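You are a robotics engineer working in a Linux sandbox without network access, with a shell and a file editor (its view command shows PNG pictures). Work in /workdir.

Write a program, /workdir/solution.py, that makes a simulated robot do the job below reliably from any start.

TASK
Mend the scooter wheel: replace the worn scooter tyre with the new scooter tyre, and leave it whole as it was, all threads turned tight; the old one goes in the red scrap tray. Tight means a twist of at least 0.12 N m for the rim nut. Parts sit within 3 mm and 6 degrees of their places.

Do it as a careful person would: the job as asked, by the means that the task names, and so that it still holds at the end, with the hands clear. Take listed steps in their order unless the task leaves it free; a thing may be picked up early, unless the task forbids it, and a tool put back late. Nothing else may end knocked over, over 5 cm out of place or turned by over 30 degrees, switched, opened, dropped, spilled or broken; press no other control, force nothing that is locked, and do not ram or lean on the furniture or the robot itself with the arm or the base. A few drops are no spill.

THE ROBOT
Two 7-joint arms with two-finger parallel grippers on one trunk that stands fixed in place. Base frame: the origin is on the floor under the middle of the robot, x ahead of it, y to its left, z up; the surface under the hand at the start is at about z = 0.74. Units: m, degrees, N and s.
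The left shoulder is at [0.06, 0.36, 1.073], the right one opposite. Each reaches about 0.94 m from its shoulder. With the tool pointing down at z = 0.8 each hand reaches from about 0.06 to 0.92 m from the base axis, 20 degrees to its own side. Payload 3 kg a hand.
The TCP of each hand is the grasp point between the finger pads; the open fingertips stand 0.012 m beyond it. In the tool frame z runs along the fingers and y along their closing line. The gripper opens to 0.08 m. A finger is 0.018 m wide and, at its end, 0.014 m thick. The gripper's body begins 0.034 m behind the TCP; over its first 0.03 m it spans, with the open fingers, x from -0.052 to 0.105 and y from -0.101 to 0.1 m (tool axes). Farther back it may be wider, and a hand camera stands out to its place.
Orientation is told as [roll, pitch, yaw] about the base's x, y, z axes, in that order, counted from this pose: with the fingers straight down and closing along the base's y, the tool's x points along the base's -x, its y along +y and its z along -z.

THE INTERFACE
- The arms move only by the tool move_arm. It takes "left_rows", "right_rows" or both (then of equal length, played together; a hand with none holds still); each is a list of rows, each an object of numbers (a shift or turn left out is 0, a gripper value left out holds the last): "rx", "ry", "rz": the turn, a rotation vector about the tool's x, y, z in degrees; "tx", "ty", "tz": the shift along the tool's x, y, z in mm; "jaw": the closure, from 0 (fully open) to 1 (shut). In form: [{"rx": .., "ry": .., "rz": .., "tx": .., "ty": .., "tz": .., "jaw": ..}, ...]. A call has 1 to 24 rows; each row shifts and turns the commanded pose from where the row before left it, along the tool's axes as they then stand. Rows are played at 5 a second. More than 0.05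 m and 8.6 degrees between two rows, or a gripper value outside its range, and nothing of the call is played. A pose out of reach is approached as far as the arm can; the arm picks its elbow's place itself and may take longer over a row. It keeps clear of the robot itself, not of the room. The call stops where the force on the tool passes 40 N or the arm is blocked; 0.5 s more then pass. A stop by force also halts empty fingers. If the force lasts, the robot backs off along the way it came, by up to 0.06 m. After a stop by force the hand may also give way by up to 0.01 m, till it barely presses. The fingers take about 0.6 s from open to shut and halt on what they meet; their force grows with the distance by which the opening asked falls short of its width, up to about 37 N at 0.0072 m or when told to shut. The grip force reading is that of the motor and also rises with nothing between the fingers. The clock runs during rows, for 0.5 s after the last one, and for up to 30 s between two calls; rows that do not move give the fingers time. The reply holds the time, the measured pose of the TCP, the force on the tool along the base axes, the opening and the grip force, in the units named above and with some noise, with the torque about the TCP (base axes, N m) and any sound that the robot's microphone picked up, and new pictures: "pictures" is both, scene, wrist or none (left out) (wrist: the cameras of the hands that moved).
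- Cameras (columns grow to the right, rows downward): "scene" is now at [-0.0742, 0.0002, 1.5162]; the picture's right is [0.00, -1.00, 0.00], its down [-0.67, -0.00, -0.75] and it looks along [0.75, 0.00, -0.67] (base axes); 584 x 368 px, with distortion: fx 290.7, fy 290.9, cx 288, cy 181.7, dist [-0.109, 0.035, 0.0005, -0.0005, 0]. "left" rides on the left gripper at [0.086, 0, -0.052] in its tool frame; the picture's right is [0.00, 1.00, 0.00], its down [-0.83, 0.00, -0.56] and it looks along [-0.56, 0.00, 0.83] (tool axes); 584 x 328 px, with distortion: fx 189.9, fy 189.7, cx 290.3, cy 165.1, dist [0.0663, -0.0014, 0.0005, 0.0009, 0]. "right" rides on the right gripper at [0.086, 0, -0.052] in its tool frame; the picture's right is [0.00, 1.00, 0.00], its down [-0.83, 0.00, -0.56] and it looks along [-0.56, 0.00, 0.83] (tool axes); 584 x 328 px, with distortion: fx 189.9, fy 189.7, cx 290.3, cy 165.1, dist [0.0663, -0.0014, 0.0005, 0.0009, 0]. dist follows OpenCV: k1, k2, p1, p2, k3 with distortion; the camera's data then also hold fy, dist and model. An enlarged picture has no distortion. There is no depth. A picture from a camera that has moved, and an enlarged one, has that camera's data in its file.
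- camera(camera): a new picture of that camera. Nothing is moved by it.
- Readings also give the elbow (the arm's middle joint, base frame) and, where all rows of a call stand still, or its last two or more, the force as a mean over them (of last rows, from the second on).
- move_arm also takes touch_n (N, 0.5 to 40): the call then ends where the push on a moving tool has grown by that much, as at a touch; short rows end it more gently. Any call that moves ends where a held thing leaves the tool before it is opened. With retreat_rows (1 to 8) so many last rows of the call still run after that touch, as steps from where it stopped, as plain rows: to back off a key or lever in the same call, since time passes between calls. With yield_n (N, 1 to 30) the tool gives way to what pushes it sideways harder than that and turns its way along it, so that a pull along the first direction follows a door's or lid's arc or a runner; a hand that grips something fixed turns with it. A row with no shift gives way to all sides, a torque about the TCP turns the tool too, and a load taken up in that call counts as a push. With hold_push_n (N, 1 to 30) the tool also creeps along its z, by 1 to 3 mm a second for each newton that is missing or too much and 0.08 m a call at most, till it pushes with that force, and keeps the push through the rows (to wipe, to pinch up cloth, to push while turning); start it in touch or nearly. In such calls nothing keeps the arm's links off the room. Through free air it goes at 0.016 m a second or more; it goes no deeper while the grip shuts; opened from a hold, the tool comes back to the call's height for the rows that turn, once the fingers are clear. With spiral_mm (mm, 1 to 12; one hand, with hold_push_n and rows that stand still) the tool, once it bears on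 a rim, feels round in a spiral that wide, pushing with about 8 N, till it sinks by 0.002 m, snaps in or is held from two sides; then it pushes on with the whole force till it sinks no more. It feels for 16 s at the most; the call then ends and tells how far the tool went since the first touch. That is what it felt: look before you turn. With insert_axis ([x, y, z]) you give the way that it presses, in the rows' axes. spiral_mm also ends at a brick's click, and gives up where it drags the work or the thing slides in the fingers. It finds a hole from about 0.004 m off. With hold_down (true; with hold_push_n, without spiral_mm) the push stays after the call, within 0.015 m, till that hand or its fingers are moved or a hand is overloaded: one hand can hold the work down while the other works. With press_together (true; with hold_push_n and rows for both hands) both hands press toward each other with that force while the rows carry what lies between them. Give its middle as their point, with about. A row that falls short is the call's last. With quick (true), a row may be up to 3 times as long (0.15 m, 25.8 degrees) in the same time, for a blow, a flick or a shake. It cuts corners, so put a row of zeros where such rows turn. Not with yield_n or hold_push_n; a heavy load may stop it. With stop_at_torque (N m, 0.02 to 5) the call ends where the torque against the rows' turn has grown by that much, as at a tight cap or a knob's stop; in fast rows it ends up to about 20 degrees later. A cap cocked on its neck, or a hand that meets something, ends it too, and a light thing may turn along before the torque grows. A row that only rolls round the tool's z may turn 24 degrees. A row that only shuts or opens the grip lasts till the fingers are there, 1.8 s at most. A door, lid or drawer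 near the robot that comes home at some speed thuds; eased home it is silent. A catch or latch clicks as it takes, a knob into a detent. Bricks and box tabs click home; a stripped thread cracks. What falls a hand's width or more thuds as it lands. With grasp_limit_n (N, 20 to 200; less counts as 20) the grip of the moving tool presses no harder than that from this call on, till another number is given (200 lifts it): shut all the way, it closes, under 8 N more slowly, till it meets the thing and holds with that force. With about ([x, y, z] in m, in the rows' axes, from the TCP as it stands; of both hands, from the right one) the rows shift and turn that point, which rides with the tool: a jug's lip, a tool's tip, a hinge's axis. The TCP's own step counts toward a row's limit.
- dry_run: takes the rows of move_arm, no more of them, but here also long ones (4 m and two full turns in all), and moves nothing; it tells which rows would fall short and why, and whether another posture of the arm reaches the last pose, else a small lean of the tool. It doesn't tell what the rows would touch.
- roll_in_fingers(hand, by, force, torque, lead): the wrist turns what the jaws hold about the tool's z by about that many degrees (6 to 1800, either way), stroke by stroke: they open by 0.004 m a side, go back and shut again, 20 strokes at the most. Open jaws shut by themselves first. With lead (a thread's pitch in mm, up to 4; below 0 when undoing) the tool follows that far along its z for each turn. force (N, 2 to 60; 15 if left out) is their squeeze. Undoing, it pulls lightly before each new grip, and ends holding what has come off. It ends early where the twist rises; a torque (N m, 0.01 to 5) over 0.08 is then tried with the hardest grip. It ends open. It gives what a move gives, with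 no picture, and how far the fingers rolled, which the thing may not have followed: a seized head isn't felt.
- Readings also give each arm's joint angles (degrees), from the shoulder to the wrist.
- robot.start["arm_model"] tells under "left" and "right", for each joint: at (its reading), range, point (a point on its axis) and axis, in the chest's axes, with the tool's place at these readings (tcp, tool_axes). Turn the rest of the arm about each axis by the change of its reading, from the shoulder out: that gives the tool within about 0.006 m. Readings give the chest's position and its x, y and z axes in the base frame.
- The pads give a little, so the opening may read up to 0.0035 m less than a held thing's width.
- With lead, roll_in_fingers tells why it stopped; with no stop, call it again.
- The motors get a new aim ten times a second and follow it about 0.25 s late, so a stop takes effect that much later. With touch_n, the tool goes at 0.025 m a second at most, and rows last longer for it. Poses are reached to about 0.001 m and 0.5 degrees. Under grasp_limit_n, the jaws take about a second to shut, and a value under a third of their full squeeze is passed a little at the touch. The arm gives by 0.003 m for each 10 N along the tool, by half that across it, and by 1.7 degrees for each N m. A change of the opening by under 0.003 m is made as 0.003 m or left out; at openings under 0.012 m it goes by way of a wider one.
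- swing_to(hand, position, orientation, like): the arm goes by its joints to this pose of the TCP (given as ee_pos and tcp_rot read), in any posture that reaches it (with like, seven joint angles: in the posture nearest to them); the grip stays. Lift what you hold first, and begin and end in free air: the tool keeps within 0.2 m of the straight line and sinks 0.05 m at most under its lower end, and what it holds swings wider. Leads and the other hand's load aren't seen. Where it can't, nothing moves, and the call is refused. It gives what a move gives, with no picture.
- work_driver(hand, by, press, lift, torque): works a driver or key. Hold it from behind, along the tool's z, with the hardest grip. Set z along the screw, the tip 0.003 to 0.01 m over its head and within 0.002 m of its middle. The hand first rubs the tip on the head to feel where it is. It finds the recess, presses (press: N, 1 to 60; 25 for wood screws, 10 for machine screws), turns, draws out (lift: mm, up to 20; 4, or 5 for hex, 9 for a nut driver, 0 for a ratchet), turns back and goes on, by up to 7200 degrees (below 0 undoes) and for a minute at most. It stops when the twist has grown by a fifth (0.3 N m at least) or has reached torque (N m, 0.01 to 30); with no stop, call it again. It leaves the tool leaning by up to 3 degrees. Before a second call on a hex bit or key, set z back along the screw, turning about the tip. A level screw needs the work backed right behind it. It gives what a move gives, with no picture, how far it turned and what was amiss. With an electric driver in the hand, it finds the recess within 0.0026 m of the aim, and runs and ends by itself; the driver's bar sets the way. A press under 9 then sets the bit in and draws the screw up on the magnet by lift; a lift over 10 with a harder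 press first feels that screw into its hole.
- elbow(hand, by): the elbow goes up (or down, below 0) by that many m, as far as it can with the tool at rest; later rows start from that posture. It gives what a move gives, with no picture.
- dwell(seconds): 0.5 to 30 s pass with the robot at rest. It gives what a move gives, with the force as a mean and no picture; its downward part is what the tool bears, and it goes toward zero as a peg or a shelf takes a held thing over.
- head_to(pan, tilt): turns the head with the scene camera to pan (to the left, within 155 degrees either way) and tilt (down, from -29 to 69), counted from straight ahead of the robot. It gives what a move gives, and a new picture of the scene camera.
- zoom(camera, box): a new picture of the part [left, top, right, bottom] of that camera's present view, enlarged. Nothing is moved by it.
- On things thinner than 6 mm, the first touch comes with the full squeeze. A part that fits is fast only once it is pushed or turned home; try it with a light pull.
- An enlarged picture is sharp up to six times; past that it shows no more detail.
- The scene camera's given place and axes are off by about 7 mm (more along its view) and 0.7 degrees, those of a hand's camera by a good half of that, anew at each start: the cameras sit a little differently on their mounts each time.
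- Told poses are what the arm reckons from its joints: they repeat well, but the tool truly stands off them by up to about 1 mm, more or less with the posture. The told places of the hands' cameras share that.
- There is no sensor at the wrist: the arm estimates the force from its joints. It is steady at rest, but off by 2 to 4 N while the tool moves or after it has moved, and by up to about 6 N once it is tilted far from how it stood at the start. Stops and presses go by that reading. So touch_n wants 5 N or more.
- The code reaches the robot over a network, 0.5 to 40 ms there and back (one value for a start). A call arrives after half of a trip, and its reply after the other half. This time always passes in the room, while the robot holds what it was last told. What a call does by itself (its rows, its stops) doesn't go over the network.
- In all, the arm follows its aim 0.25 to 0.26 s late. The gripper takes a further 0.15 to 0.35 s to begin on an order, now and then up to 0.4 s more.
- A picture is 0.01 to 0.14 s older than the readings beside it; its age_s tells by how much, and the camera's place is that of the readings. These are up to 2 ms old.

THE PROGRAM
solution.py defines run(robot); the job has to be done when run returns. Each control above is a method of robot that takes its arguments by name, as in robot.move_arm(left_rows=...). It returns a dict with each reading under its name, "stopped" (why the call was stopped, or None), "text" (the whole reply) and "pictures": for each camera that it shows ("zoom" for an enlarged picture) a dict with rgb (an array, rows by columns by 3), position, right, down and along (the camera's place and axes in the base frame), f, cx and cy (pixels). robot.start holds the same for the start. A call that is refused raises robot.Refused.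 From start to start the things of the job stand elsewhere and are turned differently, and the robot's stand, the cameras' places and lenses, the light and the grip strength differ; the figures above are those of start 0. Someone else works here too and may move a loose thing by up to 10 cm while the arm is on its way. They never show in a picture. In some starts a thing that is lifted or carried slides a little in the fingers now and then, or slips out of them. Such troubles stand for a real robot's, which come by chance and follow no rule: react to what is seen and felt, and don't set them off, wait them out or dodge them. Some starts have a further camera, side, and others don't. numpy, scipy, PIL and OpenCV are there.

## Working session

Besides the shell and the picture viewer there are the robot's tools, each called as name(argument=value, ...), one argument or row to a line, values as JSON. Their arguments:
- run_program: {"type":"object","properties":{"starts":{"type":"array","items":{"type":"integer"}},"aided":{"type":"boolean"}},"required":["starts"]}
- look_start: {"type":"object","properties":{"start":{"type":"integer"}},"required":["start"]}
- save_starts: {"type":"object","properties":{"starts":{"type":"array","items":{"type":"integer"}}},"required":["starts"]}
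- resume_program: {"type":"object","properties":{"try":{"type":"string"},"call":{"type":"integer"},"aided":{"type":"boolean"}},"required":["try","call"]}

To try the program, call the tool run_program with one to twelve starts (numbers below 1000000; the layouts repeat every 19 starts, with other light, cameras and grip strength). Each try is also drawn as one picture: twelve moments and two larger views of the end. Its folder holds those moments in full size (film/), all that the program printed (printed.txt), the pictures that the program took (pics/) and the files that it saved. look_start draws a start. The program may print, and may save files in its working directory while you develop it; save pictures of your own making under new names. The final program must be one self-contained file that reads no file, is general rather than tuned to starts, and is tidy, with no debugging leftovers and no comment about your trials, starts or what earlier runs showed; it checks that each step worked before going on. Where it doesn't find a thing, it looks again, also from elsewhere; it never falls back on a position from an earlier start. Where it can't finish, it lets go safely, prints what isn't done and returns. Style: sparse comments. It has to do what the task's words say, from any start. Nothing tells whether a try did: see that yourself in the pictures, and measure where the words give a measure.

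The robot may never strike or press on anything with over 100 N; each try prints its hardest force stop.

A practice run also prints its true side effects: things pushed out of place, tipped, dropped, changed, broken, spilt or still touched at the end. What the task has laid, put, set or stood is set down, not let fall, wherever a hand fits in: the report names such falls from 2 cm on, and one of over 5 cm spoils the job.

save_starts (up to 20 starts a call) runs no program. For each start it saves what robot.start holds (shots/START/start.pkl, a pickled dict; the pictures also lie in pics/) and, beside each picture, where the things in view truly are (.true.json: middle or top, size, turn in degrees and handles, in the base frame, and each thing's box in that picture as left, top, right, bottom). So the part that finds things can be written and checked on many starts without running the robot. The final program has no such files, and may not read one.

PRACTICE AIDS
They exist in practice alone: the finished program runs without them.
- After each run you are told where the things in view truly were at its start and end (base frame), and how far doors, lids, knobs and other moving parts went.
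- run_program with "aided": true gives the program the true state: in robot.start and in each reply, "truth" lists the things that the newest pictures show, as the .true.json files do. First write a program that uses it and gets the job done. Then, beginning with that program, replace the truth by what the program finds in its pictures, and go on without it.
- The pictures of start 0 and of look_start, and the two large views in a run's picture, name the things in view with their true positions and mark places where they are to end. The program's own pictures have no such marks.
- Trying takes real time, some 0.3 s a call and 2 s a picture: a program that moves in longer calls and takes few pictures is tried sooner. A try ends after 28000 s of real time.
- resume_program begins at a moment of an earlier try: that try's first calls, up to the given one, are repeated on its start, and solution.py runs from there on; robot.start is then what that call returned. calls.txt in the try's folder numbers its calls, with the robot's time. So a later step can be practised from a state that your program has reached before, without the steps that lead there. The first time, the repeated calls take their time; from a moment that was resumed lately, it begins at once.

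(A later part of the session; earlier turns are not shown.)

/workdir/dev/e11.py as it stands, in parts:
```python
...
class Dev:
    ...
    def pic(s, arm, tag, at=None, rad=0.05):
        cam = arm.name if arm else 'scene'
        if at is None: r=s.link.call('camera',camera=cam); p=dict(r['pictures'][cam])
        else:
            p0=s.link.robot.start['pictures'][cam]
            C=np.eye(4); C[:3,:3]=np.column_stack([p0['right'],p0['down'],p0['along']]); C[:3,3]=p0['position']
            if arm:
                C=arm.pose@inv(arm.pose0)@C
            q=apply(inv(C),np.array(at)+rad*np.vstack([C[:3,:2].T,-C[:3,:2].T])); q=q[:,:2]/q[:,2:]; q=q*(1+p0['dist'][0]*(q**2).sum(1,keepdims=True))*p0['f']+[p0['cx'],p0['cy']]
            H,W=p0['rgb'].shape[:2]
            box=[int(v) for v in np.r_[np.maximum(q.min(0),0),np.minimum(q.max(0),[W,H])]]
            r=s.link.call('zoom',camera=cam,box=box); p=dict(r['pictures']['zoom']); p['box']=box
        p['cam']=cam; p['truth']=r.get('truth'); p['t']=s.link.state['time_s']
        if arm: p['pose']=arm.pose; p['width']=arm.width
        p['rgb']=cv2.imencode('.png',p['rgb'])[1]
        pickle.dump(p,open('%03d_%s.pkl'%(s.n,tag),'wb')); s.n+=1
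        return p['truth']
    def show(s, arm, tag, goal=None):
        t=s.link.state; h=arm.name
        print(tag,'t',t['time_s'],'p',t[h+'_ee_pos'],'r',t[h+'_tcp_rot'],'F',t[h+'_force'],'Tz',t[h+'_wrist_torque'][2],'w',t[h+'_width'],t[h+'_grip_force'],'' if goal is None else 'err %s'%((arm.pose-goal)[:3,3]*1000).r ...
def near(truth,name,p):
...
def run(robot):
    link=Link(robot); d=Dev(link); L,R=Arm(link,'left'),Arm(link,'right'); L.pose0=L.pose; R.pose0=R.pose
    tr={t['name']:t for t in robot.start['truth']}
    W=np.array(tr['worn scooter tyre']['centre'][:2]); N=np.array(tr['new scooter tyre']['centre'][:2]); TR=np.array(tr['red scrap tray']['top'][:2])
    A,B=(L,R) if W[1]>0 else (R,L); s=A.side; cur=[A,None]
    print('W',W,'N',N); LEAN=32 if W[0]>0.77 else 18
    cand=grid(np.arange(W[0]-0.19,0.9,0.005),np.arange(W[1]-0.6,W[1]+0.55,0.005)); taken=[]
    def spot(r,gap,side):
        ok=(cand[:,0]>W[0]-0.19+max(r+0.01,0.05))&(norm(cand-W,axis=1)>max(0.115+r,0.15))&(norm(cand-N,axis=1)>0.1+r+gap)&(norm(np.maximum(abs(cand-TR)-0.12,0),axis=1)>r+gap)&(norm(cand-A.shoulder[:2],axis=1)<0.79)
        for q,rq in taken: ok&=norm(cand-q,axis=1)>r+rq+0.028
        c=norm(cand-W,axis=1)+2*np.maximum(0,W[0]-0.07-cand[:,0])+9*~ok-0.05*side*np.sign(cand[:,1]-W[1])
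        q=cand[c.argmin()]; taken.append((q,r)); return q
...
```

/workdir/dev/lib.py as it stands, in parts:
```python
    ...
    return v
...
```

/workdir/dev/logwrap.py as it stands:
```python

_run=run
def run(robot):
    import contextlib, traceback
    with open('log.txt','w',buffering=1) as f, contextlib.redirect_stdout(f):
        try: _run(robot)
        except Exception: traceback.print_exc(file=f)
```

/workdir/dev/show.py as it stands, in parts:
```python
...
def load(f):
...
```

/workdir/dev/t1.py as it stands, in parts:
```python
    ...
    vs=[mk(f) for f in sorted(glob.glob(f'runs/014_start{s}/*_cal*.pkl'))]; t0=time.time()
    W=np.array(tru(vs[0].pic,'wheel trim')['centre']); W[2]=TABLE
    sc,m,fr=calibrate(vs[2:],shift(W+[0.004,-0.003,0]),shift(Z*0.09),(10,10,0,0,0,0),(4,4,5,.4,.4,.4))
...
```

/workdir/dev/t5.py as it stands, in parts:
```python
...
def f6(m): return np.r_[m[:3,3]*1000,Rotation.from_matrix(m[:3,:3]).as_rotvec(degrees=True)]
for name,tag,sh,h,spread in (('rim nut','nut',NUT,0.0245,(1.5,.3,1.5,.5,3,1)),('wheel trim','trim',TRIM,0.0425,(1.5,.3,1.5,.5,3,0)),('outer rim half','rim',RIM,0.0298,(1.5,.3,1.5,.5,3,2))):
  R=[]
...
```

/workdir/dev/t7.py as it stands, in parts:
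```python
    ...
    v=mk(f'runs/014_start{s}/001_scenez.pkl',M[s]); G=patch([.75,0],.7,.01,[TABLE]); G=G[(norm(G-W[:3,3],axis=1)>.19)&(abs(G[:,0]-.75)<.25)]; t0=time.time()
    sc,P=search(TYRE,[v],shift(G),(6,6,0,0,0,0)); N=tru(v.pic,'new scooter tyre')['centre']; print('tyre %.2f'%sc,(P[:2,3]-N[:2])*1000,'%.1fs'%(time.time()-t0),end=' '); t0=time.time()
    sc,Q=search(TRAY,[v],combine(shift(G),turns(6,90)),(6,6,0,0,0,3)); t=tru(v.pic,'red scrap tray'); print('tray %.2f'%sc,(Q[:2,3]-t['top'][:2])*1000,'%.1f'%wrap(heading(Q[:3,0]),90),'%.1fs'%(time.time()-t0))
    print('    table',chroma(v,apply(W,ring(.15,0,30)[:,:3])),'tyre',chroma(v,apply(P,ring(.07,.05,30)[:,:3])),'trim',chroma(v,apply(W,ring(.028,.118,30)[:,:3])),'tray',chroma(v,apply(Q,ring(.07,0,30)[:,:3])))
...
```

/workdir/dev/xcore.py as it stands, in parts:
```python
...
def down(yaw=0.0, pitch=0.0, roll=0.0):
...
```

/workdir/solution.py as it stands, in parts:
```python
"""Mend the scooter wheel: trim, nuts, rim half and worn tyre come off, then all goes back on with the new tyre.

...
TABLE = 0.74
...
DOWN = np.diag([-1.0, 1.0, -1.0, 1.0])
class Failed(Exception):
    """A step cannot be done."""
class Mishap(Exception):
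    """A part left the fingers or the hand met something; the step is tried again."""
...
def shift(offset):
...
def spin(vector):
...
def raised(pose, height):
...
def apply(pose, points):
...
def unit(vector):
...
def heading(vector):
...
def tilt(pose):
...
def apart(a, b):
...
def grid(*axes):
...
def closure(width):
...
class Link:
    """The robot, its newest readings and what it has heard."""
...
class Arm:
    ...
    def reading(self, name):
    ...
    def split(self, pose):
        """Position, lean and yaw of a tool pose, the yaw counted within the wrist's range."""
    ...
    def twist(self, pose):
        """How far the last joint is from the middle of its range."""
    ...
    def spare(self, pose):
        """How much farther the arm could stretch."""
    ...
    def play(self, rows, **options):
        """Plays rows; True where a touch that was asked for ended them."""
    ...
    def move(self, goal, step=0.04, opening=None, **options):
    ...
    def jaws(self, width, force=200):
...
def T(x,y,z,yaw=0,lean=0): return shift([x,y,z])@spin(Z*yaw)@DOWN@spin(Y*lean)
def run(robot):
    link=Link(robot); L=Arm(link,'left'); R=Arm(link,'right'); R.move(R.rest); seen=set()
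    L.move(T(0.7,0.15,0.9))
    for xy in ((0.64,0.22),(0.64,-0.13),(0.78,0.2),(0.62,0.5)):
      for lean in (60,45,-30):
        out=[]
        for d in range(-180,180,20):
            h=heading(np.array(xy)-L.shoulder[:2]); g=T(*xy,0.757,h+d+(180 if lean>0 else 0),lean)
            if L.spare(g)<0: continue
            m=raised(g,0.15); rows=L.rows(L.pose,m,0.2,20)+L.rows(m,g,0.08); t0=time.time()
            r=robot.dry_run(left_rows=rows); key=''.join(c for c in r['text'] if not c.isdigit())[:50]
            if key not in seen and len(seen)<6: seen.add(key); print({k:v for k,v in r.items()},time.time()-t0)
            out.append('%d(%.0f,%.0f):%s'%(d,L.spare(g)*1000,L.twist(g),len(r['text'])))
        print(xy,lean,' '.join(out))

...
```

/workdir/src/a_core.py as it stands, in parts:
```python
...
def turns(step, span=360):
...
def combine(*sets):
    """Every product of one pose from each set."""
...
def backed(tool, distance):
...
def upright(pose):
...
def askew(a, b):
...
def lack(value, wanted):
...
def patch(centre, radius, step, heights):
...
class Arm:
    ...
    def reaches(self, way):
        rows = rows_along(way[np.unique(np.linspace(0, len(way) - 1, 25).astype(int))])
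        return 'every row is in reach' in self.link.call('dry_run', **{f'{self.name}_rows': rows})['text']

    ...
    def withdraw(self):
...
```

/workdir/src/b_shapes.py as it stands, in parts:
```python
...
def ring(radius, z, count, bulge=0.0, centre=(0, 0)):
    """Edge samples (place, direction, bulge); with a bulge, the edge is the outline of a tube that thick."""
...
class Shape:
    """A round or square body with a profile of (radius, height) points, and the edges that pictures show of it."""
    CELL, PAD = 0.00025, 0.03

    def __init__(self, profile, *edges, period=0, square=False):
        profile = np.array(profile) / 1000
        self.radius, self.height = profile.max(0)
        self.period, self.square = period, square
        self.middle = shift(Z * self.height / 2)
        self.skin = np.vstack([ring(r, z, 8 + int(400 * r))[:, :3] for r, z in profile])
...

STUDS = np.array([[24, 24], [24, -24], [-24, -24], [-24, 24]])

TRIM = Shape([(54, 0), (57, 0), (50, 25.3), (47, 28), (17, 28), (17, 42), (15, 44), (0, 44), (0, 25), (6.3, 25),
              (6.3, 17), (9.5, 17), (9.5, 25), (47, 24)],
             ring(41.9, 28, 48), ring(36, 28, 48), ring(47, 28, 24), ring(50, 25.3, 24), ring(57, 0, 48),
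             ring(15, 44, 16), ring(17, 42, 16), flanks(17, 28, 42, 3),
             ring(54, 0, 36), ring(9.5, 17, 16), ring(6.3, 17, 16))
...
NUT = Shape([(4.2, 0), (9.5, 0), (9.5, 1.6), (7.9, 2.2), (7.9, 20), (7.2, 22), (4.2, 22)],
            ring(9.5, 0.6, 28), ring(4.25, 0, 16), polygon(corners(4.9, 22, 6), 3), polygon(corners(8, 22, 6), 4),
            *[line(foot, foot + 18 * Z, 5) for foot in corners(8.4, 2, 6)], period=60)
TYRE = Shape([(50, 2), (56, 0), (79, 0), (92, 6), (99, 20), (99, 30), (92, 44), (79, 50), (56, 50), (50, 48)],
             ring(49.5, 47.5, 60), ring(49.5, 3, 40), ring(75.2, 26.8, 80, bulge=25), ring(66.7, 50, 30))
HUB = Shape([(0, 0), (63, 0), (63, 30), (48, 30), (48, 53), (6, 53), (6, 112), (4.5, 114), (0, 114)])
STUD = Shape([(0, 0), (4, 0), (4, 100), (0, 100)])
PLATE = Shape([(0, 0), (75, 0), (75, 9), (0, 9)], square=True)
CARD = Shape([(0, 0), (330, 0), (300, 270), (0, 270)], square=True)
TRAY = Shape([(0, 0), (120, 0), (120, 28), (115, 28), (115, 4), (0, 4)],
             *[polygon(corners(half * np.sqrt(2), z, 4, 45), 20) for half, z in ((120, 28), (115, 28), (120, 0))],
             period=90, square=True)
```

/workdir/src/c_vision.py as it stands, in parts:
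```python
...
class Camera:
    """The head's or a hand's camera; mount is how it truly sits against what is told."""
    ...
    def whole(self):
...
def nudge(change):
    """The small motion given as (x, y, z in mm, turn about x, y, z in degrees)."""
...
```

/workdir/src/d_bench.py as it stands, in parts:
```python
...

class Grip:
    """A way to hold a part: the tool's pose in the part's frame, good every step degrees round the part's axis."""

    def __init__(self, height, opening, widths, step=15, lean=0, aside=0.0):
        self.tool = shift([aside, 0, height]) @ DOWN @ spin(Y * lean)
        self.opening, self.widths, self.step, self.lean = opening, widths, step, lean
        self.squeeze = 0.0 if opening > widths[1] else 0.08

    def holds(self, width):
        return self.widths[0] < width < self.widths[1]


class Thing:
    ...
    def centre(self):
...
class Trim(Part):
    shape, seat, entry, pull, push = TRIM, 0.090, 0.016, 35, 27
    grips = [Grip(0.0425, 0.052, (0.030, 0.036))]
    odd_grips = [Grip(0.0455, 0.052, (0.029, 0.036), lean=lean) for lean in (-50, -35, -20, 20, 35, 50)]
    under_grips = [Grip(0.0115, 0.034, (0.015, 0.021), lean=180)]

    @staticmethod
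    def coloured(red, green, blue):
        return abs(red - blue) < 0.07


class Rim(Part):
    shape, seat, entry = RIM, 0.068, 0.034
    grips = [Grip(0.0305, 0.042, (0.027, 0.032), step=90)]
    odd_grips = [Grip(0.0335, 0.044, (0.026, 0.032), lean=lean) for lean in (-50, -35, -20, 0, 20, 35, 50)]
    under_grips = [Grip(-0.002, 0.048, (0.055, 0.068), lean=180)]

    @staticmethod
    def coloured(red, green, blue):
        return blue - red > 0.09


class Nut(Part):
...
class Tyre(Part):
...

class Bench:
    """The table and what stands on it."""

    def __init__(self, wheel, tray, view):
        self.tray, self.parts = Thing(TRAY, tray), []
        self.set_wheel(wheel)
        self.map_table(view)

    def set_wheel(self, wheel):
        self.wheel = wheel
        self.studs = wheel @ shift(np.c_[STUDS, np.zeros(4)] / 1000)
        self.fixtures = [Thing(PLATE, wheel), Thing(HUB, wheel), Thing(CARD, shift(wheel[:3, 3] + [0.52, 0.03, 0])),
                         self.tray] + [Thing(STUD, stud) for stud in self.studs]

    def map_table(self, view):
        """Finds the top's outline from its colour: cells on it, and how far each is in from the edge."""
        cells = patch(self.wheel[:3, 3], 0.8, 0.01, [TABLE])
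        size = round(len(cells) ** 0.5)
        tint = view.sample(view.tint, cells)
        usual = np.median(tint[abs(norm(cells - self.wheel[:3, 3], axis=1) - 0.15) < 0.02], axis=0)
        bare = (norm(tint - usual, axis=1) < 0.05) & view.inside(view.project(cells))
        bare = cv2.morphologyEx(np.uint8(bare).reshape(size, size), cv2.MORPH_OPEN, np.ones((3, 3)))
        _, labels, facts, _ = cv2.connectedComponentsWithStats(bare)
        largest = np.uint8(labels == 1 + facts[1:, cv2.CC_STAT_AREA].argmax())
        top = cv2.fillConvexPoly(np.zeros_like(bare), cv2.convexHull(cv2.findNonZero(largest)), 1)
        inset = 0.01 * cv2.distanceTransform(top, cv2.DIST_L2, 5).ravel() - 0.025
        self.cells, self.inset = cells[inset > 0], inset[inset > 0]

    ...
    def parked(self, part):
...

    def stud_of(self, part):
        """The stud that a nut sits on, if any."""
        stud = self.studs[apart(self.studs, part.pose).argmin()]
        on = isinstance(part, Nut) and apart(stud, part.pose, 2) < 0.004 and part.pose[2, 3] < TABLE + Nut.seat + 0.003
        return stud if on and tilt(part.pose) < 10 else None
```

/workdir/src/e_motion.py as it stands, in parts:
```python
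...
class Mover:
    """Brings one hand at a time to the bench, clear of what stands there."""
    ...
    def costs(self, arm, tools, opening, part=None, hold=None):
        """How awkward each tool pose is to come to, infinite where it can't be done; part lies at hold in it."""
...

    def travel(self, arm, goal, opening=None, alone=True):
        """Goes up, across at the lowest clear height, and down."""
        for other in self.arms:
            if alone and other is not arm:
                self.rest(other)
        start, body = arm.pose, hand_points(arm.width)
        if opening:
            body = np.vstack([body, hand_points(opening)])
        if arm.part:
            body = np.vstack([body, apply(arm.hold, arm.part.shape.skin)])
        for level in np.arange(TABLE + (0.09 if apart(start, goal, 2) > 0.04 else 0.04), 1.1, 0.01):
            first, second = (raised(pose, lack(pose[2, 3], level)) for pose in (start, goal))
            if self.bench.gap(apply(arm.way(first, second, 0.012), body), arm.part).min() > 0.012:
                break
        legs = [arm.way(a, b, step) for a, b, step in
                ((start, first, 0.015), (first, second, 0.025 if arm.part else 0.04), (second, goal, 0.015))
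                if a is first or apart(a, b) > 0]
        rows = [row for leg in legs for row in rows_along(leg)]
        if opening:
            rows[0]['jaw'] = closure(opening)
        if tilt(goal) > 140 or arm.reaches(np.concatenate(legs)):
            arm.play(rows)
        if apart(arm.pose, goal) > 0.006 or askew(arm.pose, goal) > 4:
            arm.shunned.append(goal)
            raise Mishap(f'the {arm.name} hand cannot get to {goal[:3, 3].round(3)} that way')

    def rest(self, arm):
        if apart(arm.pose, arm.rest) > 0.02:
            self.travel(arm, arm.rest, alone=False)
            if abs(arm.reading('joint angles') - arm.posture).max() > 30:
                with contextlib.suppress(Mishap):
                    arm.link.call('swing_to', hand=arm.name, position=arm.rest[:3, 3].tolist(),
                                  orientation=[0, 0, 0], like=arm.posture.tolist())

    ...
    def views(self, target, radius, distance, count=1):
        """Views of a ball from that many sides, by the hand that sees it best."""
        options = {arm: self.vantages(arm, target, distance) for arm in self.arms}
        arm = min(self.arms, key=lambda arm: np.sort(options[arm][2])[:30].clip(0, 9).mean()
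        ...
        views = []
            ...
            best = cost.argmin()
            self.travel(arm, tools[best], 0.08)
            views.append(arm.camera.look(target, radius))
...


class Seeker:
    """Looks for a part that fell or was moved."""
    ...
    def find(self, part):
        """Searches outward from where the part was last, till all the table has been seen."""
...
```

```bash
cd /workdir && python3 - <<'E'
p='/workdir/src/e_motion.py'; s=open(p).read()
s=s.replace('''    def travel(self, arm, goal, opening=None, alone=True):
        """Goes up, across at the lowest clear height, and down."""
        for other in self.arms:
            if alone and other is not arm:
                self.rest(other)
''','''    def visit(self, arm, goal, opening=None):
        for other in self.arms:
            if other is not arm and not other.part:
                self.rest(other)
        self.travel(arm, goal, opening)

    def travel(self, arm, goal, opening=None):
        """Goes up, across at the lowest clear height, and down."""
''').replace("self.travel(arm, arm.rest, alone=False)","self.travel(arm, arm.rest)").replace("self.travel(arm, tools[best], 0.08)","self.visit(arm, tools[best], 0.08)")
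open(p,'w').write(s)
p='/workdir/src/d_bench.py'; s=open(p).read()
s=s.replace("Grip(0.0455, 0.052, (0.029, 0.036), lean=lean) for lean in (-50, -35, -20, 20, 35, 50)","Grip(0.0455 if lean else 0.0425, 0.052, (0.029, 0.036), lean=lean) for lean in LEANS")
s=s.replace("Grip(0.0335, 0.044, (0.026, 0.032), lean=lean) for lean in (-50, -35, -20, 0, 20, 35, 50)","Grip(0.0335 if lean else 0.0305, 0.044, (0.026, 0.032), lean=lean) for lean in LEANS")
s=s.replace('''class Grip:''','''LEANS = (0, -20, 20, -35, 35, -50, 50)


class Grip:''')
s=s.replace('''class Bench:''','''class Seat:
    """Where a part belongs: that high over a thing's foot, and within slack of its axis."""

    def __init__(self, base, height, slack=0.003):
        self.base, self.height, self.slack = base, height, slack

    @property
    def pose(self):
        return raised(self.base.pose, self.height)

    def holds(self, part):
        off = inv(self.pose) @ part.pose
        return norm(off[:2, 3]) < self.slack and off[2, 3] < 0.002 and tilt(off) < 4


class Bench:''')
a=s.index("    def set_wheel"); b=s.index("    def map_table")
s=s[:a]+'''    def set_wheel(self, wheel):
        self.wheel, self.hub = wheel, Thing(HUB, wheel)
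        self.studs = [Thing(STUD, wheel @ shift(np.r_[place, 0] / 1000)) for place in STUDS]
        card = Thing(CARD, shift(wheel[:3, 3] + [0.52, 0.03, 0]))
        self.fixtures = [Thing(PLATE, wheel), self.hub, card, self.tray] + self.studs

'''+s[b:]
a=s.index("    def stud_of")
s=s[:a]+'''    def stud_of(self, part):
        """The stud that a nut sits on, if any."""
        if part.shape is NUT and tilt(part.pose) < 10 and part.pose[2, 3] < TABLE + Nut.seat + 0.003:
            return next((stud for stud in self.studs if apart(stud.pose, part.pose, 2) < 0.004), None)
        return None
'''
open(p,'w').write(s)
p='/workdir/src/b_shapes.py'; s=open(p).read()
s=s.replace("STUDS = np.array([[24, 24], [24, -24], [-24, -24], [-24, 24]])","STUDS = np.array([[24, 24], [-24, -24], [24, -24], [-24, 24]])")
s=s.replace("HUB = Shape",'''NUT_SET = Shape([(0, 0), (6, 0), (6, 30), (0, 30)],
                *[ring(r, z, 16, centre=stud) for stud in STUDS for r, z in ((9.5, 0.6), (7.5, 22), (4.5, 22))])
HUB = Shape''')
open(p,'w').write(s)
E
cat > src/f_handling.py <<'E'


# ---------------------------------------------------------------- handling

STROKE = 240
LEAD = Nut.pitch * STROKE / 360
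FEELERS = nudge(np.array([[x, y, 0, 0, 0, turn] for x, y, turn in [
    (0, 0, 0), (1.3, 0, 0), (0, 1.3, 0), (-1.3, 0, 0), (0, -1.3, 0), (0, 0, 3), (0, 0, -3),
    (2, 2, 0), (-2, 2, 0), (-2, -2, 0), (2, -2, 0)]]))


def roll(degrees):
    return [{'rz': 24.0 if degrees > 0 else -24.0}] * (abs(degrees) // 24)


class Handler:
    """Picks parts up and puts them where they belong; the worker is the hand that does the fine work."""

    def __init__(self, arms, worker, head, bench):
        self.arms, self.worker, self.head, self.bench = arms, worker, head, bench
        self.mover = Mover(arms, bench)
        self.seeker = Seeker(self.mover, bench)

    def holder(self):
        return next((arm for arm in self.arms if arm.part), None)

    def bring(self, part, seat=None):
        """Brings a part to its seat, or with none to a free spot, whatever happens on the way."""
        for _ in range(14):
            try:
                if not self.holder():
                    if part.lost:
                        self.seeker.find(part)
                    if seat.holds(part) if seat else self.bench.parked(part):
                        if seat and part.shape is NUT:
                            self.tighten(part, seat.base)
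                        return
                    self.pick(part, seat)
                self.place(self.holder(), seat)
            except Mishap as mishap:
                print(f'{part.name}: {mishap}')
                part.lost = not self.holder()
                self.back_off()
        raise Failed(f'the {part.name} could not be brought to its place')

    def back_off(self):
        for arm in self.arms:
            if arm.grip and not arm.part:
                with contextlib.suppress(Mishap):
                    self.let_go(arm)

    def let_go(self, arm):
        arm.part = None
        arm.jaws(arm.grip.opening)
        arm.withdraw()
        arm.grip = None

    # planning

    def destinations(self, arm, part, grip, seat):
        """Sets of poses to leave the part in, with their costs: its seat, upright on the table, lying, on its head."""
        if seat and grip in part.grips and (arm is self.worker or part.shape is TYRE):
            yield combine(seat.pose, turns(grip.step)), 0
        spots, drawbacks = self.bench.spots(part, {arm, self.worker})
        rests = [(0, part.shape.height / 2)]
        if part.shape is NUT:
            rests += [(90, NUT.radius), (-90, NUT.radius), (180, NUT.height / 2)]
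        for lean, height in rests if len(spots) else ():
            attitude = shift(Z * height) @ spin(Y * lean) @ inv(part.shape.middle)
            yield combine(spots, turns(15), attitude), np.repeat(3 + abs(lean) / 20 + 2 * drawbacks, 24)

    def outlet(self, arm, part, grip, hold, seat):
        for poses, drawback in self.destinations(arm, part, grip, seat):
            cost = self.mover.costs(arm, poses @ inv(hold), grip.opening, part, hold) + drawback
            if np.isfinite(cost.min()):
                return cost.min(), poses[cost.argmin()]
        return np.inf, None

    def choose(self, part, seat):
        """The hand, the grip and the tool's pose in the part's frame that suit both picking and placing."""
        usual = part.grips if tilt(part.pose) < 10 else []
        for grips, rolls in ((usual, [0]), (part.odd_grips + part.under_grips, [0]), (part.odd_grips, [-12, 12])):
            options = []
            for arm, grip in itertools.product(self.arms, grips):
                tools, hold = combine(turns(grip.step), grip.tool, spin(np.outer(rolls, X))), inv(grip.tool)
                cost = self.mover.costs(arm, part.pose @ tools, grip.opening, part, hold)
                if np.isfinite(cost.min()):
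                    cost += 8 if grip in part.under_grips else self.outlet(arm, part, grip, hold, seat)[0]
                if np.isfinite(cost.min()):
                    options.append((cost.min() + 0.5 * (arm is not self.worker), arm, grip, tools[cost.argmin()]))
            if options:
                return min(options, key=lambda option: option[0])[1:]
        raise Failed(f'the {part.name} lies where no hand can take it')

    # looking

    def confirm(self, arm, part, spread):
        """Corrects the pose of a part from close by; gives how far off it was."""
        shape, frame = part.shape, shift(part.centre)
        view = arm.camera.look(part.centre, shape.radius + 0.016)
        span = shape.period // 2 if tilt(part.pose) < 10 else 0
        frames = frame @ spin(np.outer(range(-span, span + 1, 15), Z))
        turn = 6 if shape.period or tilt(part.pose) > 10 else 0
        found, pose = search(shape, [view], frames, (*spread, turn), inv(frame) @ part.pose)
        if found < 0.42:
            raise Mishap('it is not seen where it should be')
        off, part.pose = apart(pose, part.pose), pose
        return off

    def check_hold(self, arm):
        """Sees how the part sits in the fingers; gives how far that has changed."""
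        part = arm.part
        view = arm.camera.look(part.centre, min(part.shape.radius + 0.014, 0.075))
        slid, swung = (search(part.shape, [view], arm.pose, (2, 0.4, 2, 0, swing, 0), arm.hold) for swing in (0, 8))
        found, pose = swung if swung[0] > slid[0] + 0.1 else slid
        if found < 0.4:
            return 0.0
        change = norm(apply(pose, part.shape.skin) - apply(part.pose, part.shape.skin), axis=1).max()
        arm.hold, part.pose = inv(arm.pose) @ pose, pose
        return change

    def check_tray(self):
        tray = self.bench.tray
        view = self.head.look(tray.centre, 0.22)
        frames = combine(shift(patch(tray.centre, 0.11, 0.01, [TABLE])), turns(6, 90))
        found, pose = search(TRAY, [view], frames, (6, 6, 0, 0, 0, 3))
        if found < 0.4:
            return 0.0
        off, tray.pose = apart(pose, tray.pose), pose
        return off

    # picking

    def reach_in(self, arm, goal):
        arm.move(backed(goal, 0.026), 0.01)
        arm.move(backed(goal, 0.015), 0.005)
        for _ in range(2):
            arm.move(goal, 0.004, touch_n=7)
            if apart(arm.pose, goal) < 0.004:
                return
        arm.shunned.append(goal)
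        raise Mishap('the fingers met something on their way to it')

    def grasp(self, arm, part):
        if not arm.grip.holds(arm.jaws(arm.grip.squeeze)):
            raise Mishap(f'the jaws stopped at {arm.width:.4f} m, which is not its width')
        arm.part, arm.hold = part, inv(arm.grip.tool)

    def take(self, part, arm, grip, tool, spread=(3, 3, 0, 0, 0)):
        for _ in range(3):
            self.mover.visit(arm, backed(part.pose @ tool, HOVER), grip.opening)
            if self.confirm(arm, part, spread) < 0.003:
                break
        arm.grip = grip
        self.reach_in(arm, part.pose @ tool)
        self.grasp(arm, part)

    def pick(self, part, seat):
        stud = self.bench.stud_of(part)
        if stud:
            self.undo(part, stud)
        else:
            self.take(part, *self.choose(part, seat))
        arm = self.holder()
        rise = part.entry + 0.004 if apart(part.pose, self.bench.wheel, 2) < 0.05 else 0.01
        if arm.move(raised(arm.pose, rise) if arm.grip in part.grips else backed(arm.pose, 0.03), 0.003,
                    touch_n=part.pull):
            arm.part = None
            raise Mishap('it does not come free')
        if arm.grip in part.under_grips:
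            self.hand_over(arm, part)

    def hand_over(self, giver, part):
        """Turns a part over by passing it to the other hand."""
        taker = next(arm for arm in self.arms if arm is not giver)
        giving, taking = (shift([0.66, 0, 1.03]) @ DOWN @ spin(X * 90 * arm.side) for arm in (giver, taker))
        self.mover.visit(giver, giving)
        grip = part.odd_grips[0]
        tools = combine(turns(5), grip.tool)
        tool = tools[askew(part.pose @ tools, taking).argmin()]
        self.mover.visit(taker, backed(part.pose @ tool, 0.12))
        self.take(part, taker, grip, tool, (2, 2, 2, 0, 0))
        self.let_go(giver)
        giver.move(backed(giver.pose, 0.08))

    # placing

    def place(self, arm, seat):
        part = arm.part
        for _ in range(3):
            goal = self.outlet(arm, part, arm.grip, arm.hold, seat)[1]
            if goal is None:
                raise Failed(f'there is no place to put the {part.name}')
            seated = bool(seat) and apart(goal, seat.pose) < 0.001
            self.mover.visit(arm, raised(goal @ inv(arm.hold), 0.014 + seated * part.entry))
            moved = self.check_tray() if seated and seat.base is self.bench.tray else 0
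            if self.check_hold(arm) < 0.004 and moved < 0.007:
                break
        if seated:
            self.insert(arm, goal)
        else:
            self.set_down(arm, goal)
        self.let_go(arm)
        part.pose, part.spot = goal, None
        if tilt(goal) > 10:
            part.lost = True
        else:
            self.confirm(arm, part, (1.5, 1.5, 1.5, 1, 1) if seated else (3, 3, 0, 0, 0))

    def set_down(self, arm, goal):
        tool = goal @ inv(arm.hold)
        arm.move(raised(tool, 0.006), 0.004)
        for _ in range(2):
            arm.move(raised(tool, -0.004), 0.0015, touch_n=5)
            if arm.pose[2, 3] < tool[2, 3] + 0.004:
                return
        self.bench.fixtures.append(Thing(NUT, upright(goal)))
        raise Mishap('something lies on its spot')

    def insert(self, arm, goal):
        """Lowers the part onto its seat, feeling round where it catches and pushing home where it is nearly in."""
        part = arm.part
        height = part.entry + 0.004
        for feeler in FEELERS:
            tool = goal @ feeler @ inv(arm.hold)
            arm.move(raised(tool, height), 0.004)
            arm.move(raised(tool, -0.003), 0.002, touch_n=7)
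            if part.nearly[0] < arm.pose[2, 3] - tool[2, 3] < part.nearly[1]:
                arm.move(raised(tool, -0.002 - 0.0003 * part.push), 0.0012, touch_n=part.push)
            short = arm.pose[2, 3] - tool[2, 3]
            if short < 0.0022:
                return
            height = short + 0.003
        raise Mishap('it does not go onto its seat')

    # nuts

    def engage(self, nut, stud, twist):
        """Brings the open jaws round a nut's flats, with the wrist near that twist."""
        arm, grip = self.worker, Nut.grips[0]

        def tool():
            frame = upright(nut.pose)
            frame[:3, 3] = *stud.pose[:2, 3], max(nut.pose[2, 3], TABLE + Nut.tight)
            tools = combine(frame, turns(grip.step), grip.tool)
            return tools[abs(arm.twist(tools) - twist).argmin()]

        self.mover.visit(arm, backed(tool(), HOVER), grip.opening)
        self.confirm(arm, nut, (0.7, 0.7, 1.5, 0, 0))
        arm.grip = grip
        self.reach_in(arm, tool())

    def undo(self, nut, stud):
        arm = self.worker
        self.engage(nut, stud, -STROKE / 2)
        left = TABLE + Nut.seat - nut.pose[2, 3]
        for stroke in range(int(np.clip(left / LEAD + 2, 2, 9))):
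            rise = {'tz': -1000 * float(np.clip(left - stroke * LEAD, 0, LEAD))}
            arm.play([{'jaw': 1}, *roll(-STROKE), {}, {'jaw': closure(arm.grip.opening)}, rise, *roll(STROKE)],
                     grasp_limit_n=25)
        self.grasp(arm, nut)
        arm.play(roll(-STROKE // 2))

    def tighten(self, nut, stud):
        arm = self.worker
        self.engage(nut, stud, STROKE / 2)
        left = nut.pose[2, 3] - TABLE - Nut.tight
        for _ in range(min(int(left / LEAD - 0.5), 8)):
            arm.play([{'jaw': 1}, {'tz': 1000 * LEAD}, *roll(STROKE), {}, {'jaw': closure(arm.grip.opening)},
                      *roll(-STROKE)], grasp_limit_n=25)
        start = shift([*stud.pose[:2, 3], TABLE + Nut.tight + 0.0005]) @ spin(Z * arm.split(arm.pose)[6]) @ arm.grip.tool
        stalled = any(self.turn_to_stop(arm, start) for _ in range(5))
        nut.pose = upright(start @ inv(arm.grip.tool))
        self.let_go(arm)
        self.confirm(arm, nut, (0.7, 0.7, 1.5, 0, 0))
        if not stalled or nut.pose[2, 3] > TABLE + Nut.tight + 0.0018:
            raise Mishap('it is not tight on the rim')

    def turn_to_stop(self, arm, start):
        """One slow stroke; True once the nut stands fast, so that its corners pry the jaws apart."""
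        arm.jaws(arm.grip.opening)
        arm.move(start, 0.004)
        least = arm.jaws(0, 30)
        for _ in range(STROKE // 12 if least > 0.012 else 0):
            arm.play([{'rz': 12.0}])
            least = min(least, arm.width)
            if arm.width > least + 0.0005:
                return True
        return False
E
cat > src/g_job.py <<'E'


# ---------------------------------------------------------------- the job

class Job:
    def __init__(self, robot):
        self.link = Link(robot)
        self.arms = [Arm(self.link, name) for name in ('left', 'right')]
        self.head = Camera(self.link, 'scene')
        self.bench = self.handler = None
        self.trim = self.rim = self.worn = self.new = None
        self.nuts = []

    def steps(self):
        return [('find the wheel, the new tyre and the tray', self.survey),
                ('take off the wheel trim', lambda: self.park(self.trim)),
                ('take off the rim nuts', self.take_off_nuts),
                ('take off the outer rim half', lambda: self.park(self.rim)),
                ('put the worn tyre in the scrap tray', self.scrap_tyre),
                ('fit the new tyre', lambda: self.fit(self.new)),
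                ('fit the outer rim half', lambda: self.fit(self.rim)),
                ('fit and tighten the rim nuts', self.fit_nuts),
                ('press on the wheel trim', lambda: self.fit(self.trim))]

    def overviews(self):
        """Views of the table: from the head as it stands, turned, and then from each hand."""
        middle = np.array([0.75, 0, TABLE])
        yield self.head.look(middle, 0.42)
        for pan in (25, -25, 0):
            self.link.call('head_to', pan=pan, tilt=42)
            self.head.whole()
            yield self.head.look(middle + Y * pan / 70, 0.3)
        for arm, aside in itertools.product(self.arms, (0.4, 0.1)):
            arm.move(shift([0.6, aside * arm.side, 1.08]) @ DOWN)
            view = arm.camera.look(middle + Y * aside * arm.side, 0.28)
            arm.move(arm.rest)
            yield view

    def spot(self, name, shape, places):
        """The upright pose, near one of the places, at which the shape is seen."""
        frames = combine(shift(places), turns(6, shape.period or 1))
        for view in self.overviews():
            found, pose = search(shape, [view], frames, (5, 5, 0, 0, 0, 3 if shape.period else 0))
            if found > 0.56:
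                return pose
        raise Failed(f'the {name} is nowhere to be seen')

    def calibrate_hand(self, arm, wheel, yaws, spread):
        """Views the trim with the wrist turned several ways, to learn how the camera sits and where the wheel is."""
        seat, views = shift(Z * Trim.seat), []
        for yaw, height, back in [(0, 0.25, 0.04)] + [(yaw, 0.165, 0) for yaw in yaws]:
            outward = (wheel[:3, 3] - arm.shoulder) * (X + Y)
            place = wheel[:3, 3] + Z * height - unit(outward) * (back + lack(0.77, norm(outward)))
            arm.move(shift(place) @ spin(Z * (heading(outward) + yaw * arm.side)) @ DOWN)
            views.append(arm.camera.look(wheel[:3, 3] + 0.11 * Z, 0.07 + back / 2))
            if back and spread:
                frames = shift(patch(wheel[:3, 3], 0.04, 0.004, [TABLE]))
                wheel = search(TRIM, views, frames, (3, 3, 0, 0, 0, 0), seat)[1] @ inv(seat)
        found, mount, wheel = calibrate(views, wheel, seat, (spread, spread, 0, 0, 0, 0), (4, 4, 5, 0.4, 0.4, 0.4))
        if found < 0.5:
            raise Failed(f'the {arm.name} camera does not show the wheel clearly')
        arm.camera.mount = mount
        return wheel

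    def survey(self):
        for arm in self.arms:
            arm.move(arm.rest)
            arm.posture = arm.reading('joint angles')
        places = grid(np.arange(0.5, 1.0, 0.008), np.arange(-0.7, 0.7, 0.008), [TABLE])
        wheel = raised(self.spot('wheel', TRIM, places + Z * Trim.seat), -Trim.seat)
        worker, helper = sorted(self.arms, key=lambda arm: norm(wheel[:3, 3] - arm.shoulder))
        wheel = self.calibrate_hand(worker, wheel, (50, -60, -170), 10)
        worker.move(worker.rest)
        self.calibrate_hand(helper, wheel, (0,), 0)
        helper.move(helper.rest)
        self.head.mount = calibrate([self.head.look(wheel[:3, 3] + 0.08 * Z, 0.13)], wheel, shift(Z * Trim.seat),
                                    np.zeros(6), (7, 7, 10, 0.7, 0.7, 0.7))[1]
        places = places[norm(places - wheel[:3, 3], axis=1) > 0.19]
        self.bench = Bench(wheel, self.spot('scrap tray', TRAY, places), self.head.whole())
        self.new = Tyre('new tyre', self.spot('new tyre', TYRE, places))
        self.worn = Tyre('worn tyre', raised(wheel, Tyre.seat))
        self.rim = Rim('outer rim half', raised(wheel, Rim.seat))
        self.trim = Trim('wheel trim', raised(wheel, Trim.seat))
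        self.bench.parts += [self.new, self.worn, self.rim, self.trim]
        for part in (self.rim, self.trim):
            part.spot = next(iter(self.bench.spots(part, [worker])[0]), None)
        self.handler = Handler(self.arms, worker, self.head, self.bench)

    def park(self, part):
        """Sets a part aside; one that has got away from the wheel may wait till it is needed."""
        try:
            self.handler.bring(part)
        except Failed as failure:
            on_wheel = not part.lost and part.centre[2] > TABLE + 0.06
            if on_wheel or self.handler.holder():
                raise
            print(f'{failure}; going on for now')

    def find_nuts(self):
        wheel, seat = self.bench.wheel, shift(Z * Nut.tight)
        for distance in (0.16, 0.2, 0.25):
            views = self.handler.mover.views(wheel[:3, 3] + 0.1 * Z, 0.06, distance, 2)
            frames = wheel @ spin(np.outer(range(-45, 45, 2), Z))
            found, pose = search(NUT_SET, views, frames, (0.7, 0.7, 0.7, 0, 0, 2), seat) if views else (0, None)
            if found > 0.4:
                self.bench.set_wheel(shift(wheel[:3, 3]) @ spin(Z * heading(pose[:3, 0])))
                self.rim.pose = raised(self.bench.wheel, Rim.seat)
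                return [Nut(f'rim nut {k}', stud.pose @ seat) for k, stud in enumerate(self.bench.studs, 1)]
        raise Failed('the rim nuts are not seen')

    def take_off_nuts(self):
        self.nuts = self.find_nuts()
        self.bench.parts += self.nuts
        for nut in self.nuts:
            self.park(nut)

    def scrap_tyre(self):
        self.handler.bring(self.worn, Seat(self.bench.tray, 0.004, slack=0.025))
        for part in (self.rim, *self.nuts, self.trim):
            self.park(part)

    def fit(self, part):
        self.handler.bring(part, Seat(self.bench.hub, part.seat))

    def fit_nuts(self):
        """Crosswise, and then once more round to see that none has eased."""
        for nut, stud in 2 * list(zip(self.nuts, self.bench.studs)):
            self.handler.bring(nut, Seat(stud, Nut.seat))

    def stand_clear(self):
        if not self.handler:
            for arm in self.arms:
                arm.move(arm.rest)
            return
        arm = self.handler.holder()
        if arm:
            with contextlib.suppress(Failed, Mishap):
                self.handler.place(arm, None)
        if arm and arm.part:
            arm.move(raised(arm.pose, TABLE - arm.pose[2, 3]), 0.003, touch_n=7)
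            arm.part = None
        self.handler.back_off()
        for arm in self.arms:
            self.handler.mover.rest(arm)


def run(robot):
    job = Job(robot)
    steps = job.steps()
    try:
        while steps:
            name, step = steps[0]
            step()
            print(f'done: {name}')
            steps.pop(0)
    except (Failed, Mishap) as trouble:
        print(f'stopped: {trouble}')
        print('not done: ' + '; '.join(name for name, _ in steps))
    with contextlib.suppress(Mishap):
        job.stand_clear()
E
cat > dev/devwrap.py <<'E'


# ================= DEV
import pickle, time, traceback, sys
np.set_printoptions(precision=4, suppress=True, linewidth=200)
DEV=dict(n=0,link=None,truth=None,job=None,fits=[])
def _t(): return '[%.0f]'%DEV['link'].state['time_s']
_look=Camera.look
def look(self,centre,radius):
    v=_look(self,centre,radius); st=self.link.state; p=dict(st['pictures']['zoom']); DEV['link']=self.link
    p.update(cam=self.name,truth=st.get('truth'),t=st['time_s'],mount=self.mount,centre=centre); DEV['truth']=p['truth']
    if self.arm: p.update(pose=self.arm.pose,width=self.arm.width)
    job=DEV['job']
    if job and job.bench: p['state']=snapshot(job)
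    p['rgb']=cv2.imencode('.png',p['rgb'])[1]; f=sys._getframe(1); tag=f.f_code.co_name
    if tag=='views': tag=f.f_back.f_code.co_name
    DEV['n']+=1; pickle.dump(p,open('%03d_%s.pkl'%(DEV['n'],tag),'wb')); return v
Camera.look=look
def snapshot(job):
    b=job.bench
    return dict(wheel=b.wheel,tray=b.tray.pose,parts=[(type(p).__name__,p.name,p.pose,p.lost) for p in b.parts],mounts=[a.camera.mount for a in job.arms]+[job.head.mount],postures=[a.posture for a in job.arms],poses=[a.pose for a in job.arms])
_search=search
def search(*a,**k):
    r=_search(*a,**k); DEV['fits'].append(round(float(r[0]),2)); return r
def _err(part):
    if not DEV['truth']: return ''
    key={'rim nut':'rim nut','wheel t':'wheel trim','outer r':'outer rim half','new tyr':'new scooter tyre','worn ty':'worn scooter tyre'}[part.name[:7]]
    c=[t for t in DEV['truth'] if t['name']==key]
    if not c: return 'no truth'
    t=min(c,key=lambda t:norm(t['centre']-part.centre)); return 'err %s tilt %.0f/%s'%(((part.centre-t['centre'])*1000).round(1),tilt(part.pose),t['tilt'])
def _wrap(cls,name,after):
    f=getattr(cls,name)
    def g(self,*a,**k):
        DEV['fits']=[]; r='EXC'; c=time.process_time()
        try:
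            r=f(self,*a,**k); return r
        finally:
            try: print('   ',_t(),name,after(self,r,*a,**k),('cpu %.0f'%(time.process_time()-c)) if time.process_time()-c>3 else '')
            except Exception as e: print('   ',_t(),name,'->',r if isinstance(r,str) else repr(e))
    setattr(cls,name,g)
def _arm(a): q=a.split(a.pose); return '%s %s lean %.0f twist %.0f w %.4f F %s'%(a.name[0],q[:3],norm(q[3:6]),a.twist(a.pose),a.width,a.reading('force'))
_wrap(Handler,'confirm',lambda s,r,arm,part,spread:'#%d %s %s %s %s'%(DEV['n'],part.name,DEV['fits'],part.pose[:3,3],_err(part)))
_wrap(Handler,'check_hold',lambda s,r,arm:'#%d %s change %.1f hold %s %s'%(DEV['n'],DEV['fits'],r*1000,((arm.hold@arm.grip.tool)[:3,3]*1000).round(1),_err(arm.part)))
_wrap(Handler,'check_tray',lambda s,r:'%s %.4f'%(DEV['fits'],r))
_wrap(Handler,'choose',lambda s,r,part,seat:'%s %s lean %s usual %s tilt %.0f spare %.3f'%(part.name,r[0].name,r[1].lean,r[1] in part.grips,180-tilt(part.pose@r[2]),r[0].spare(part.pose@r[2])))
_wrap(Handler,'grasp',lambda s,r,arm,part:_arm(arm))
for n in ('insert','set_down'): _wrap(Handler,n,lambda s,r,arm,goal:'off %s %s'%(((arm.pose@arm.hold-goal)[:3,3]*1000).round(1),_arm(arm)))
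_wrap(Handler,'turn_to_stop',lambda s,r,arm,start:'%s after %.0f w %.4f Tz %s'%(r,arm.twist(start)-arm.twist(arm.pose),arm.width,arm.reading('wrist_torque')[2]))
_wrap(Seeker,'hunt',lambda s,r,part,views,centre,radius:'#%d n%d at %s -> %.2f %s'%(DEV['n'],len(views),centre,r[0],'' if r[1] is None else '%s tilt %.0f'%((r[1]@part.shape.middle)[:3,3],tilt(r[1]))))
_wrap(Seeker,'find',lambda s,r,part:_err(part))
_wrap(Job,'spot',lambda s,r,name,*a:'%s %s %s'%(name,DEV['fits'],r[:3,3]))
_wrap(Job,'calibrate_hand',lambda s,r,arm,*a:'%s %s'%(DEV['fits'],r[:3,3]))
_wrap(Job,'find_nuts',lambda s,r:'%s yaw %.1f'%(DEV['fits'],heading(s.bench.wheel[:3,0])))
_call=Link.call
def call(self,control,**k):
    r=_call(self,control,**k); DEV['link']=self; DEV['calls']=DEV.get('calls',0)+1
    heard=[l for l in r['text'].splitlines() if l.startswith('heard')]
    if heard or r.get('stopped') and (sys._getframe(3).f_code.co_name!='set_down' or 'touch' not in r['stopped']):
        h='left' if 'left_rows' in k else 'right'
        print('      ',_t(),'call',DEV['calls'],sys._getframe(3).f_code.co_name,heard or '',(r.get('stopped') or '')[28:95],self.state[h+'_ee_pos'])
    if control=='dry_run' and 'every row' not in r['text']: print('      dry_run',r['text'][:200])
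    return r
Link.call=call
_init=Job.__init__
def init(self,robot): _init(self,robot); DEV['job']=self
Job.__init__=init
E
cat > dev/build.sh <<'E'
#!/bin/bash
# build.sh            -> clean solution;  build.sh dev [extra files] -> with logging
cd /workdir; cat src/*.py > solution.py
if [ "$1" = dev ]; then shift; cat dev/devwrap.py "$@" dev/logwrap.py >> solution.py; fi
python3 -c "import ast;ast.parse(open('/workdir/solution.py').read())" && wc -l solution.py
E
chmod +x dev/build.sh; dev/build.sh dev
cat > dev/mock2.py <<'E'
"""Kinematic smoke test with stubbed vision: mock2.py START"""
exec(open('/workdir/dev/lib.py').read())
class Mock:
    class Refused(Exception): pass
    def __init__(s,n):
        s.start=pickle.load(open(f'/workdir/shots/{n}/start.pkl','rb')); s.st=dict(s.start); s.n=n; s.job=None; s.k=0
        f=glob.glob(f'/workdir/runs/014_start{n}/000_scene.pkl'); s.scene=load(f[0]); s.start['pictures']['scene']=s.scene
    def move_arm(s,left_rows=None,right_rows=None,**k):
        import json
        h='left' if left_rows else 'right'; D=np.diag([-1.,1,-1]); R=Rotation.from_euler('xyz',s.st[h+'_tcp_rot'],degrees=True).as_matrix()@D; p=np.array(s.st[h+'_ee_pos'])
        rows=left_rows or right_rows; assert len(rows)<=24; json.dumps([rows,k]); arm=s.job.arms[h=='right']
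        for r in rows:
            t=np.array([r.get(a,0) for a in('tx','ty','tz')])/1000; v=np.array([r.get(a,0.) for a in('rx','ry','rz')]); assert norm(t)<=.05 and (norm(v)<=8.6 or not v[:2].any())
            p=p+R@t; R=R@Rotation.from_rotvec(v,degrees=True).as_matrix()
            if 'jaw' in r: s.st[h+'_width']=np.mean(arm.grip.widths) if arm.grip and r['jaw'] in (0,1) else .08*(1-r['jaw'])
            if r.get('rz')==12: s.st[h+'_width']+=0.00004
        s.st[h+'_ee_pos']=p.round(4).tolist(); s.st[h+'_tcp_rot']=Rotation.from_matrix(R@D).as_euler('xyz',degrees=True).round(1).tolist(); s.st['time_s']+=len(rows)*.2+.5
        return dict(s.st)
    def dry_run(s,**k): return dict(text='every row is in reach')
    def camera(s,camera): return dict(stopped=None,text='',pictures=s.start['pictures'])
    def zoom(s,camera,box): return dict(stopped=None,text='',pictures={'zoom':s.start['pictures'][camera]})
def setup(n):
    r=Mock(n); job=r.job=Job(r); T={t['name']:t for t in r.scene['truth']}
    def spot(self,name,shape,places):
        c={'wheel':T['wheel trim']['centre'],'new tyre':T['new scooter tyre']['centre'],'scrap tray':T['red scrap tray']['top']}[name]; return shift([*c[:2],places[0,2]])
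    Job.spot=spot
    return r,job
def search(shape,views,frames,spread,offset=np.eye(4)):
    f=np.reshape(frames,(-1,4,4)); return 0.9,f[len(f)//2]@offset
def calibrate(views,frame,*a): return 0.9,np.eye(4),frame
_c=Handler.choose
def choose(self,part,seat):
    t=time.time(); a,g,T=r=_c(self,part,seat); P=part.pose@T; print('  choose',part.name,a.name,'lean',g.lean,'yaw %.0f twist %.0f spare %.3f %.1fs'%(a.split(P)[6],a.twist(P),a.spare(P),time.time()-t)); return r
Handler.choose=choose
_l=Handler.let_go
def let_go(self,a):
    if a.part: print('  put',a.part.name,a.pose[:3,3],'yaw %.0f lean %.0f spare %.3f'%(a.split(a.pose)[6],180-tilt(a.pose),a.spare(a.pose)))
    _l(self,a)
Handler.let_go=let_go
np.set_printoptions(precision=3)
if __name__=='__main__':
    r,job=setup(int(sys.argv[1]))
    for name,step in job.steps(): step(); print(name,round(r.st['time_s']))
    job.stand_clear(); c=job.bench.cells-job.bench.wheel[:3,3]; print(c.min(0),c.max(0))
E
time python3 dev/mock2.py 0
```

```text
1397 solution.py
find the wheel, the new tyre and the tray 32
  choose wheel trim left lean 0 yaw 0 twist 71 spare 0.051 0.1s
  put wheel trim [0.68  0.53  0.778] yaw -0 lean 0 spare 0.158
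take off the wheel trim 55
  put rim nut 1 [0.77 0.21 0.76] yaw -60 lean 0 spare 0.073
  put rim nut 2 [0.82 0.23 0.76] yaw -60 lean 0 spare 0.028
  put rim nut 3 [0.73 0.18 0.76] yaw -60 lean 0 spare 0.104
  put rim nut 4 [0.78 0.5  0.76] yaw -60 lean 0 spare 0.065
take off the rim nuts 340
  choose outer rim half left lean 0 yaw -91 twist -20 spare 0.051 0.0s
  put outer rim half [0.63  0.2   0.766] yaw -90 lean 0 spare 0.206
take off the outer rim half 360
  choose worn tyre right lean 20 yaw 174 twist 99 spare 0.072 0.2sTraceback (most recent call last):
  File "/workdir/dev/mock2.py", line 43, in <module>
    for name,step in job.steps(): step(); print(name,round(r.st['time_s']))
                                  ~~~~^^
  File "/workdir/src/g_job.py", line 118, in scrap_tyre
    self.handler.bring(self.worn, Seat(self.bench.tray, 0.004, slack=0.025))
    ~~~~~~~~~~~~~~~~~~^^^^^^^^^^^^^^^^^^^^^^^^^^^^^^^^^^^^^^^^^^^^^^^^^^^^^^
  File "/workdir/src/f_handling.py", line 39, in bring
    self.place(self.holder(), seat)
    ~~~~~~~~~~^^^^^^^^^^^^^^^^^^^^^
  File "/workdir/src/f_handling.py", line 200, in place
    self.insert(arm, goal)
    ~~~~~~~~~~~^^^^^^^^^^^
  File "/workdir/src/f_handling.py", line 228, in insert
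    if part.nearly[0] < arm.pose[2, 3] - tool[2, 3] < part.nearly[1]:
       ^^^^^^^^^^^
AttributeError: 'Tyre' object has no attribute 'nearly'

real	0m5.492s
user	0m5.321s
sys	0m0.420s
```

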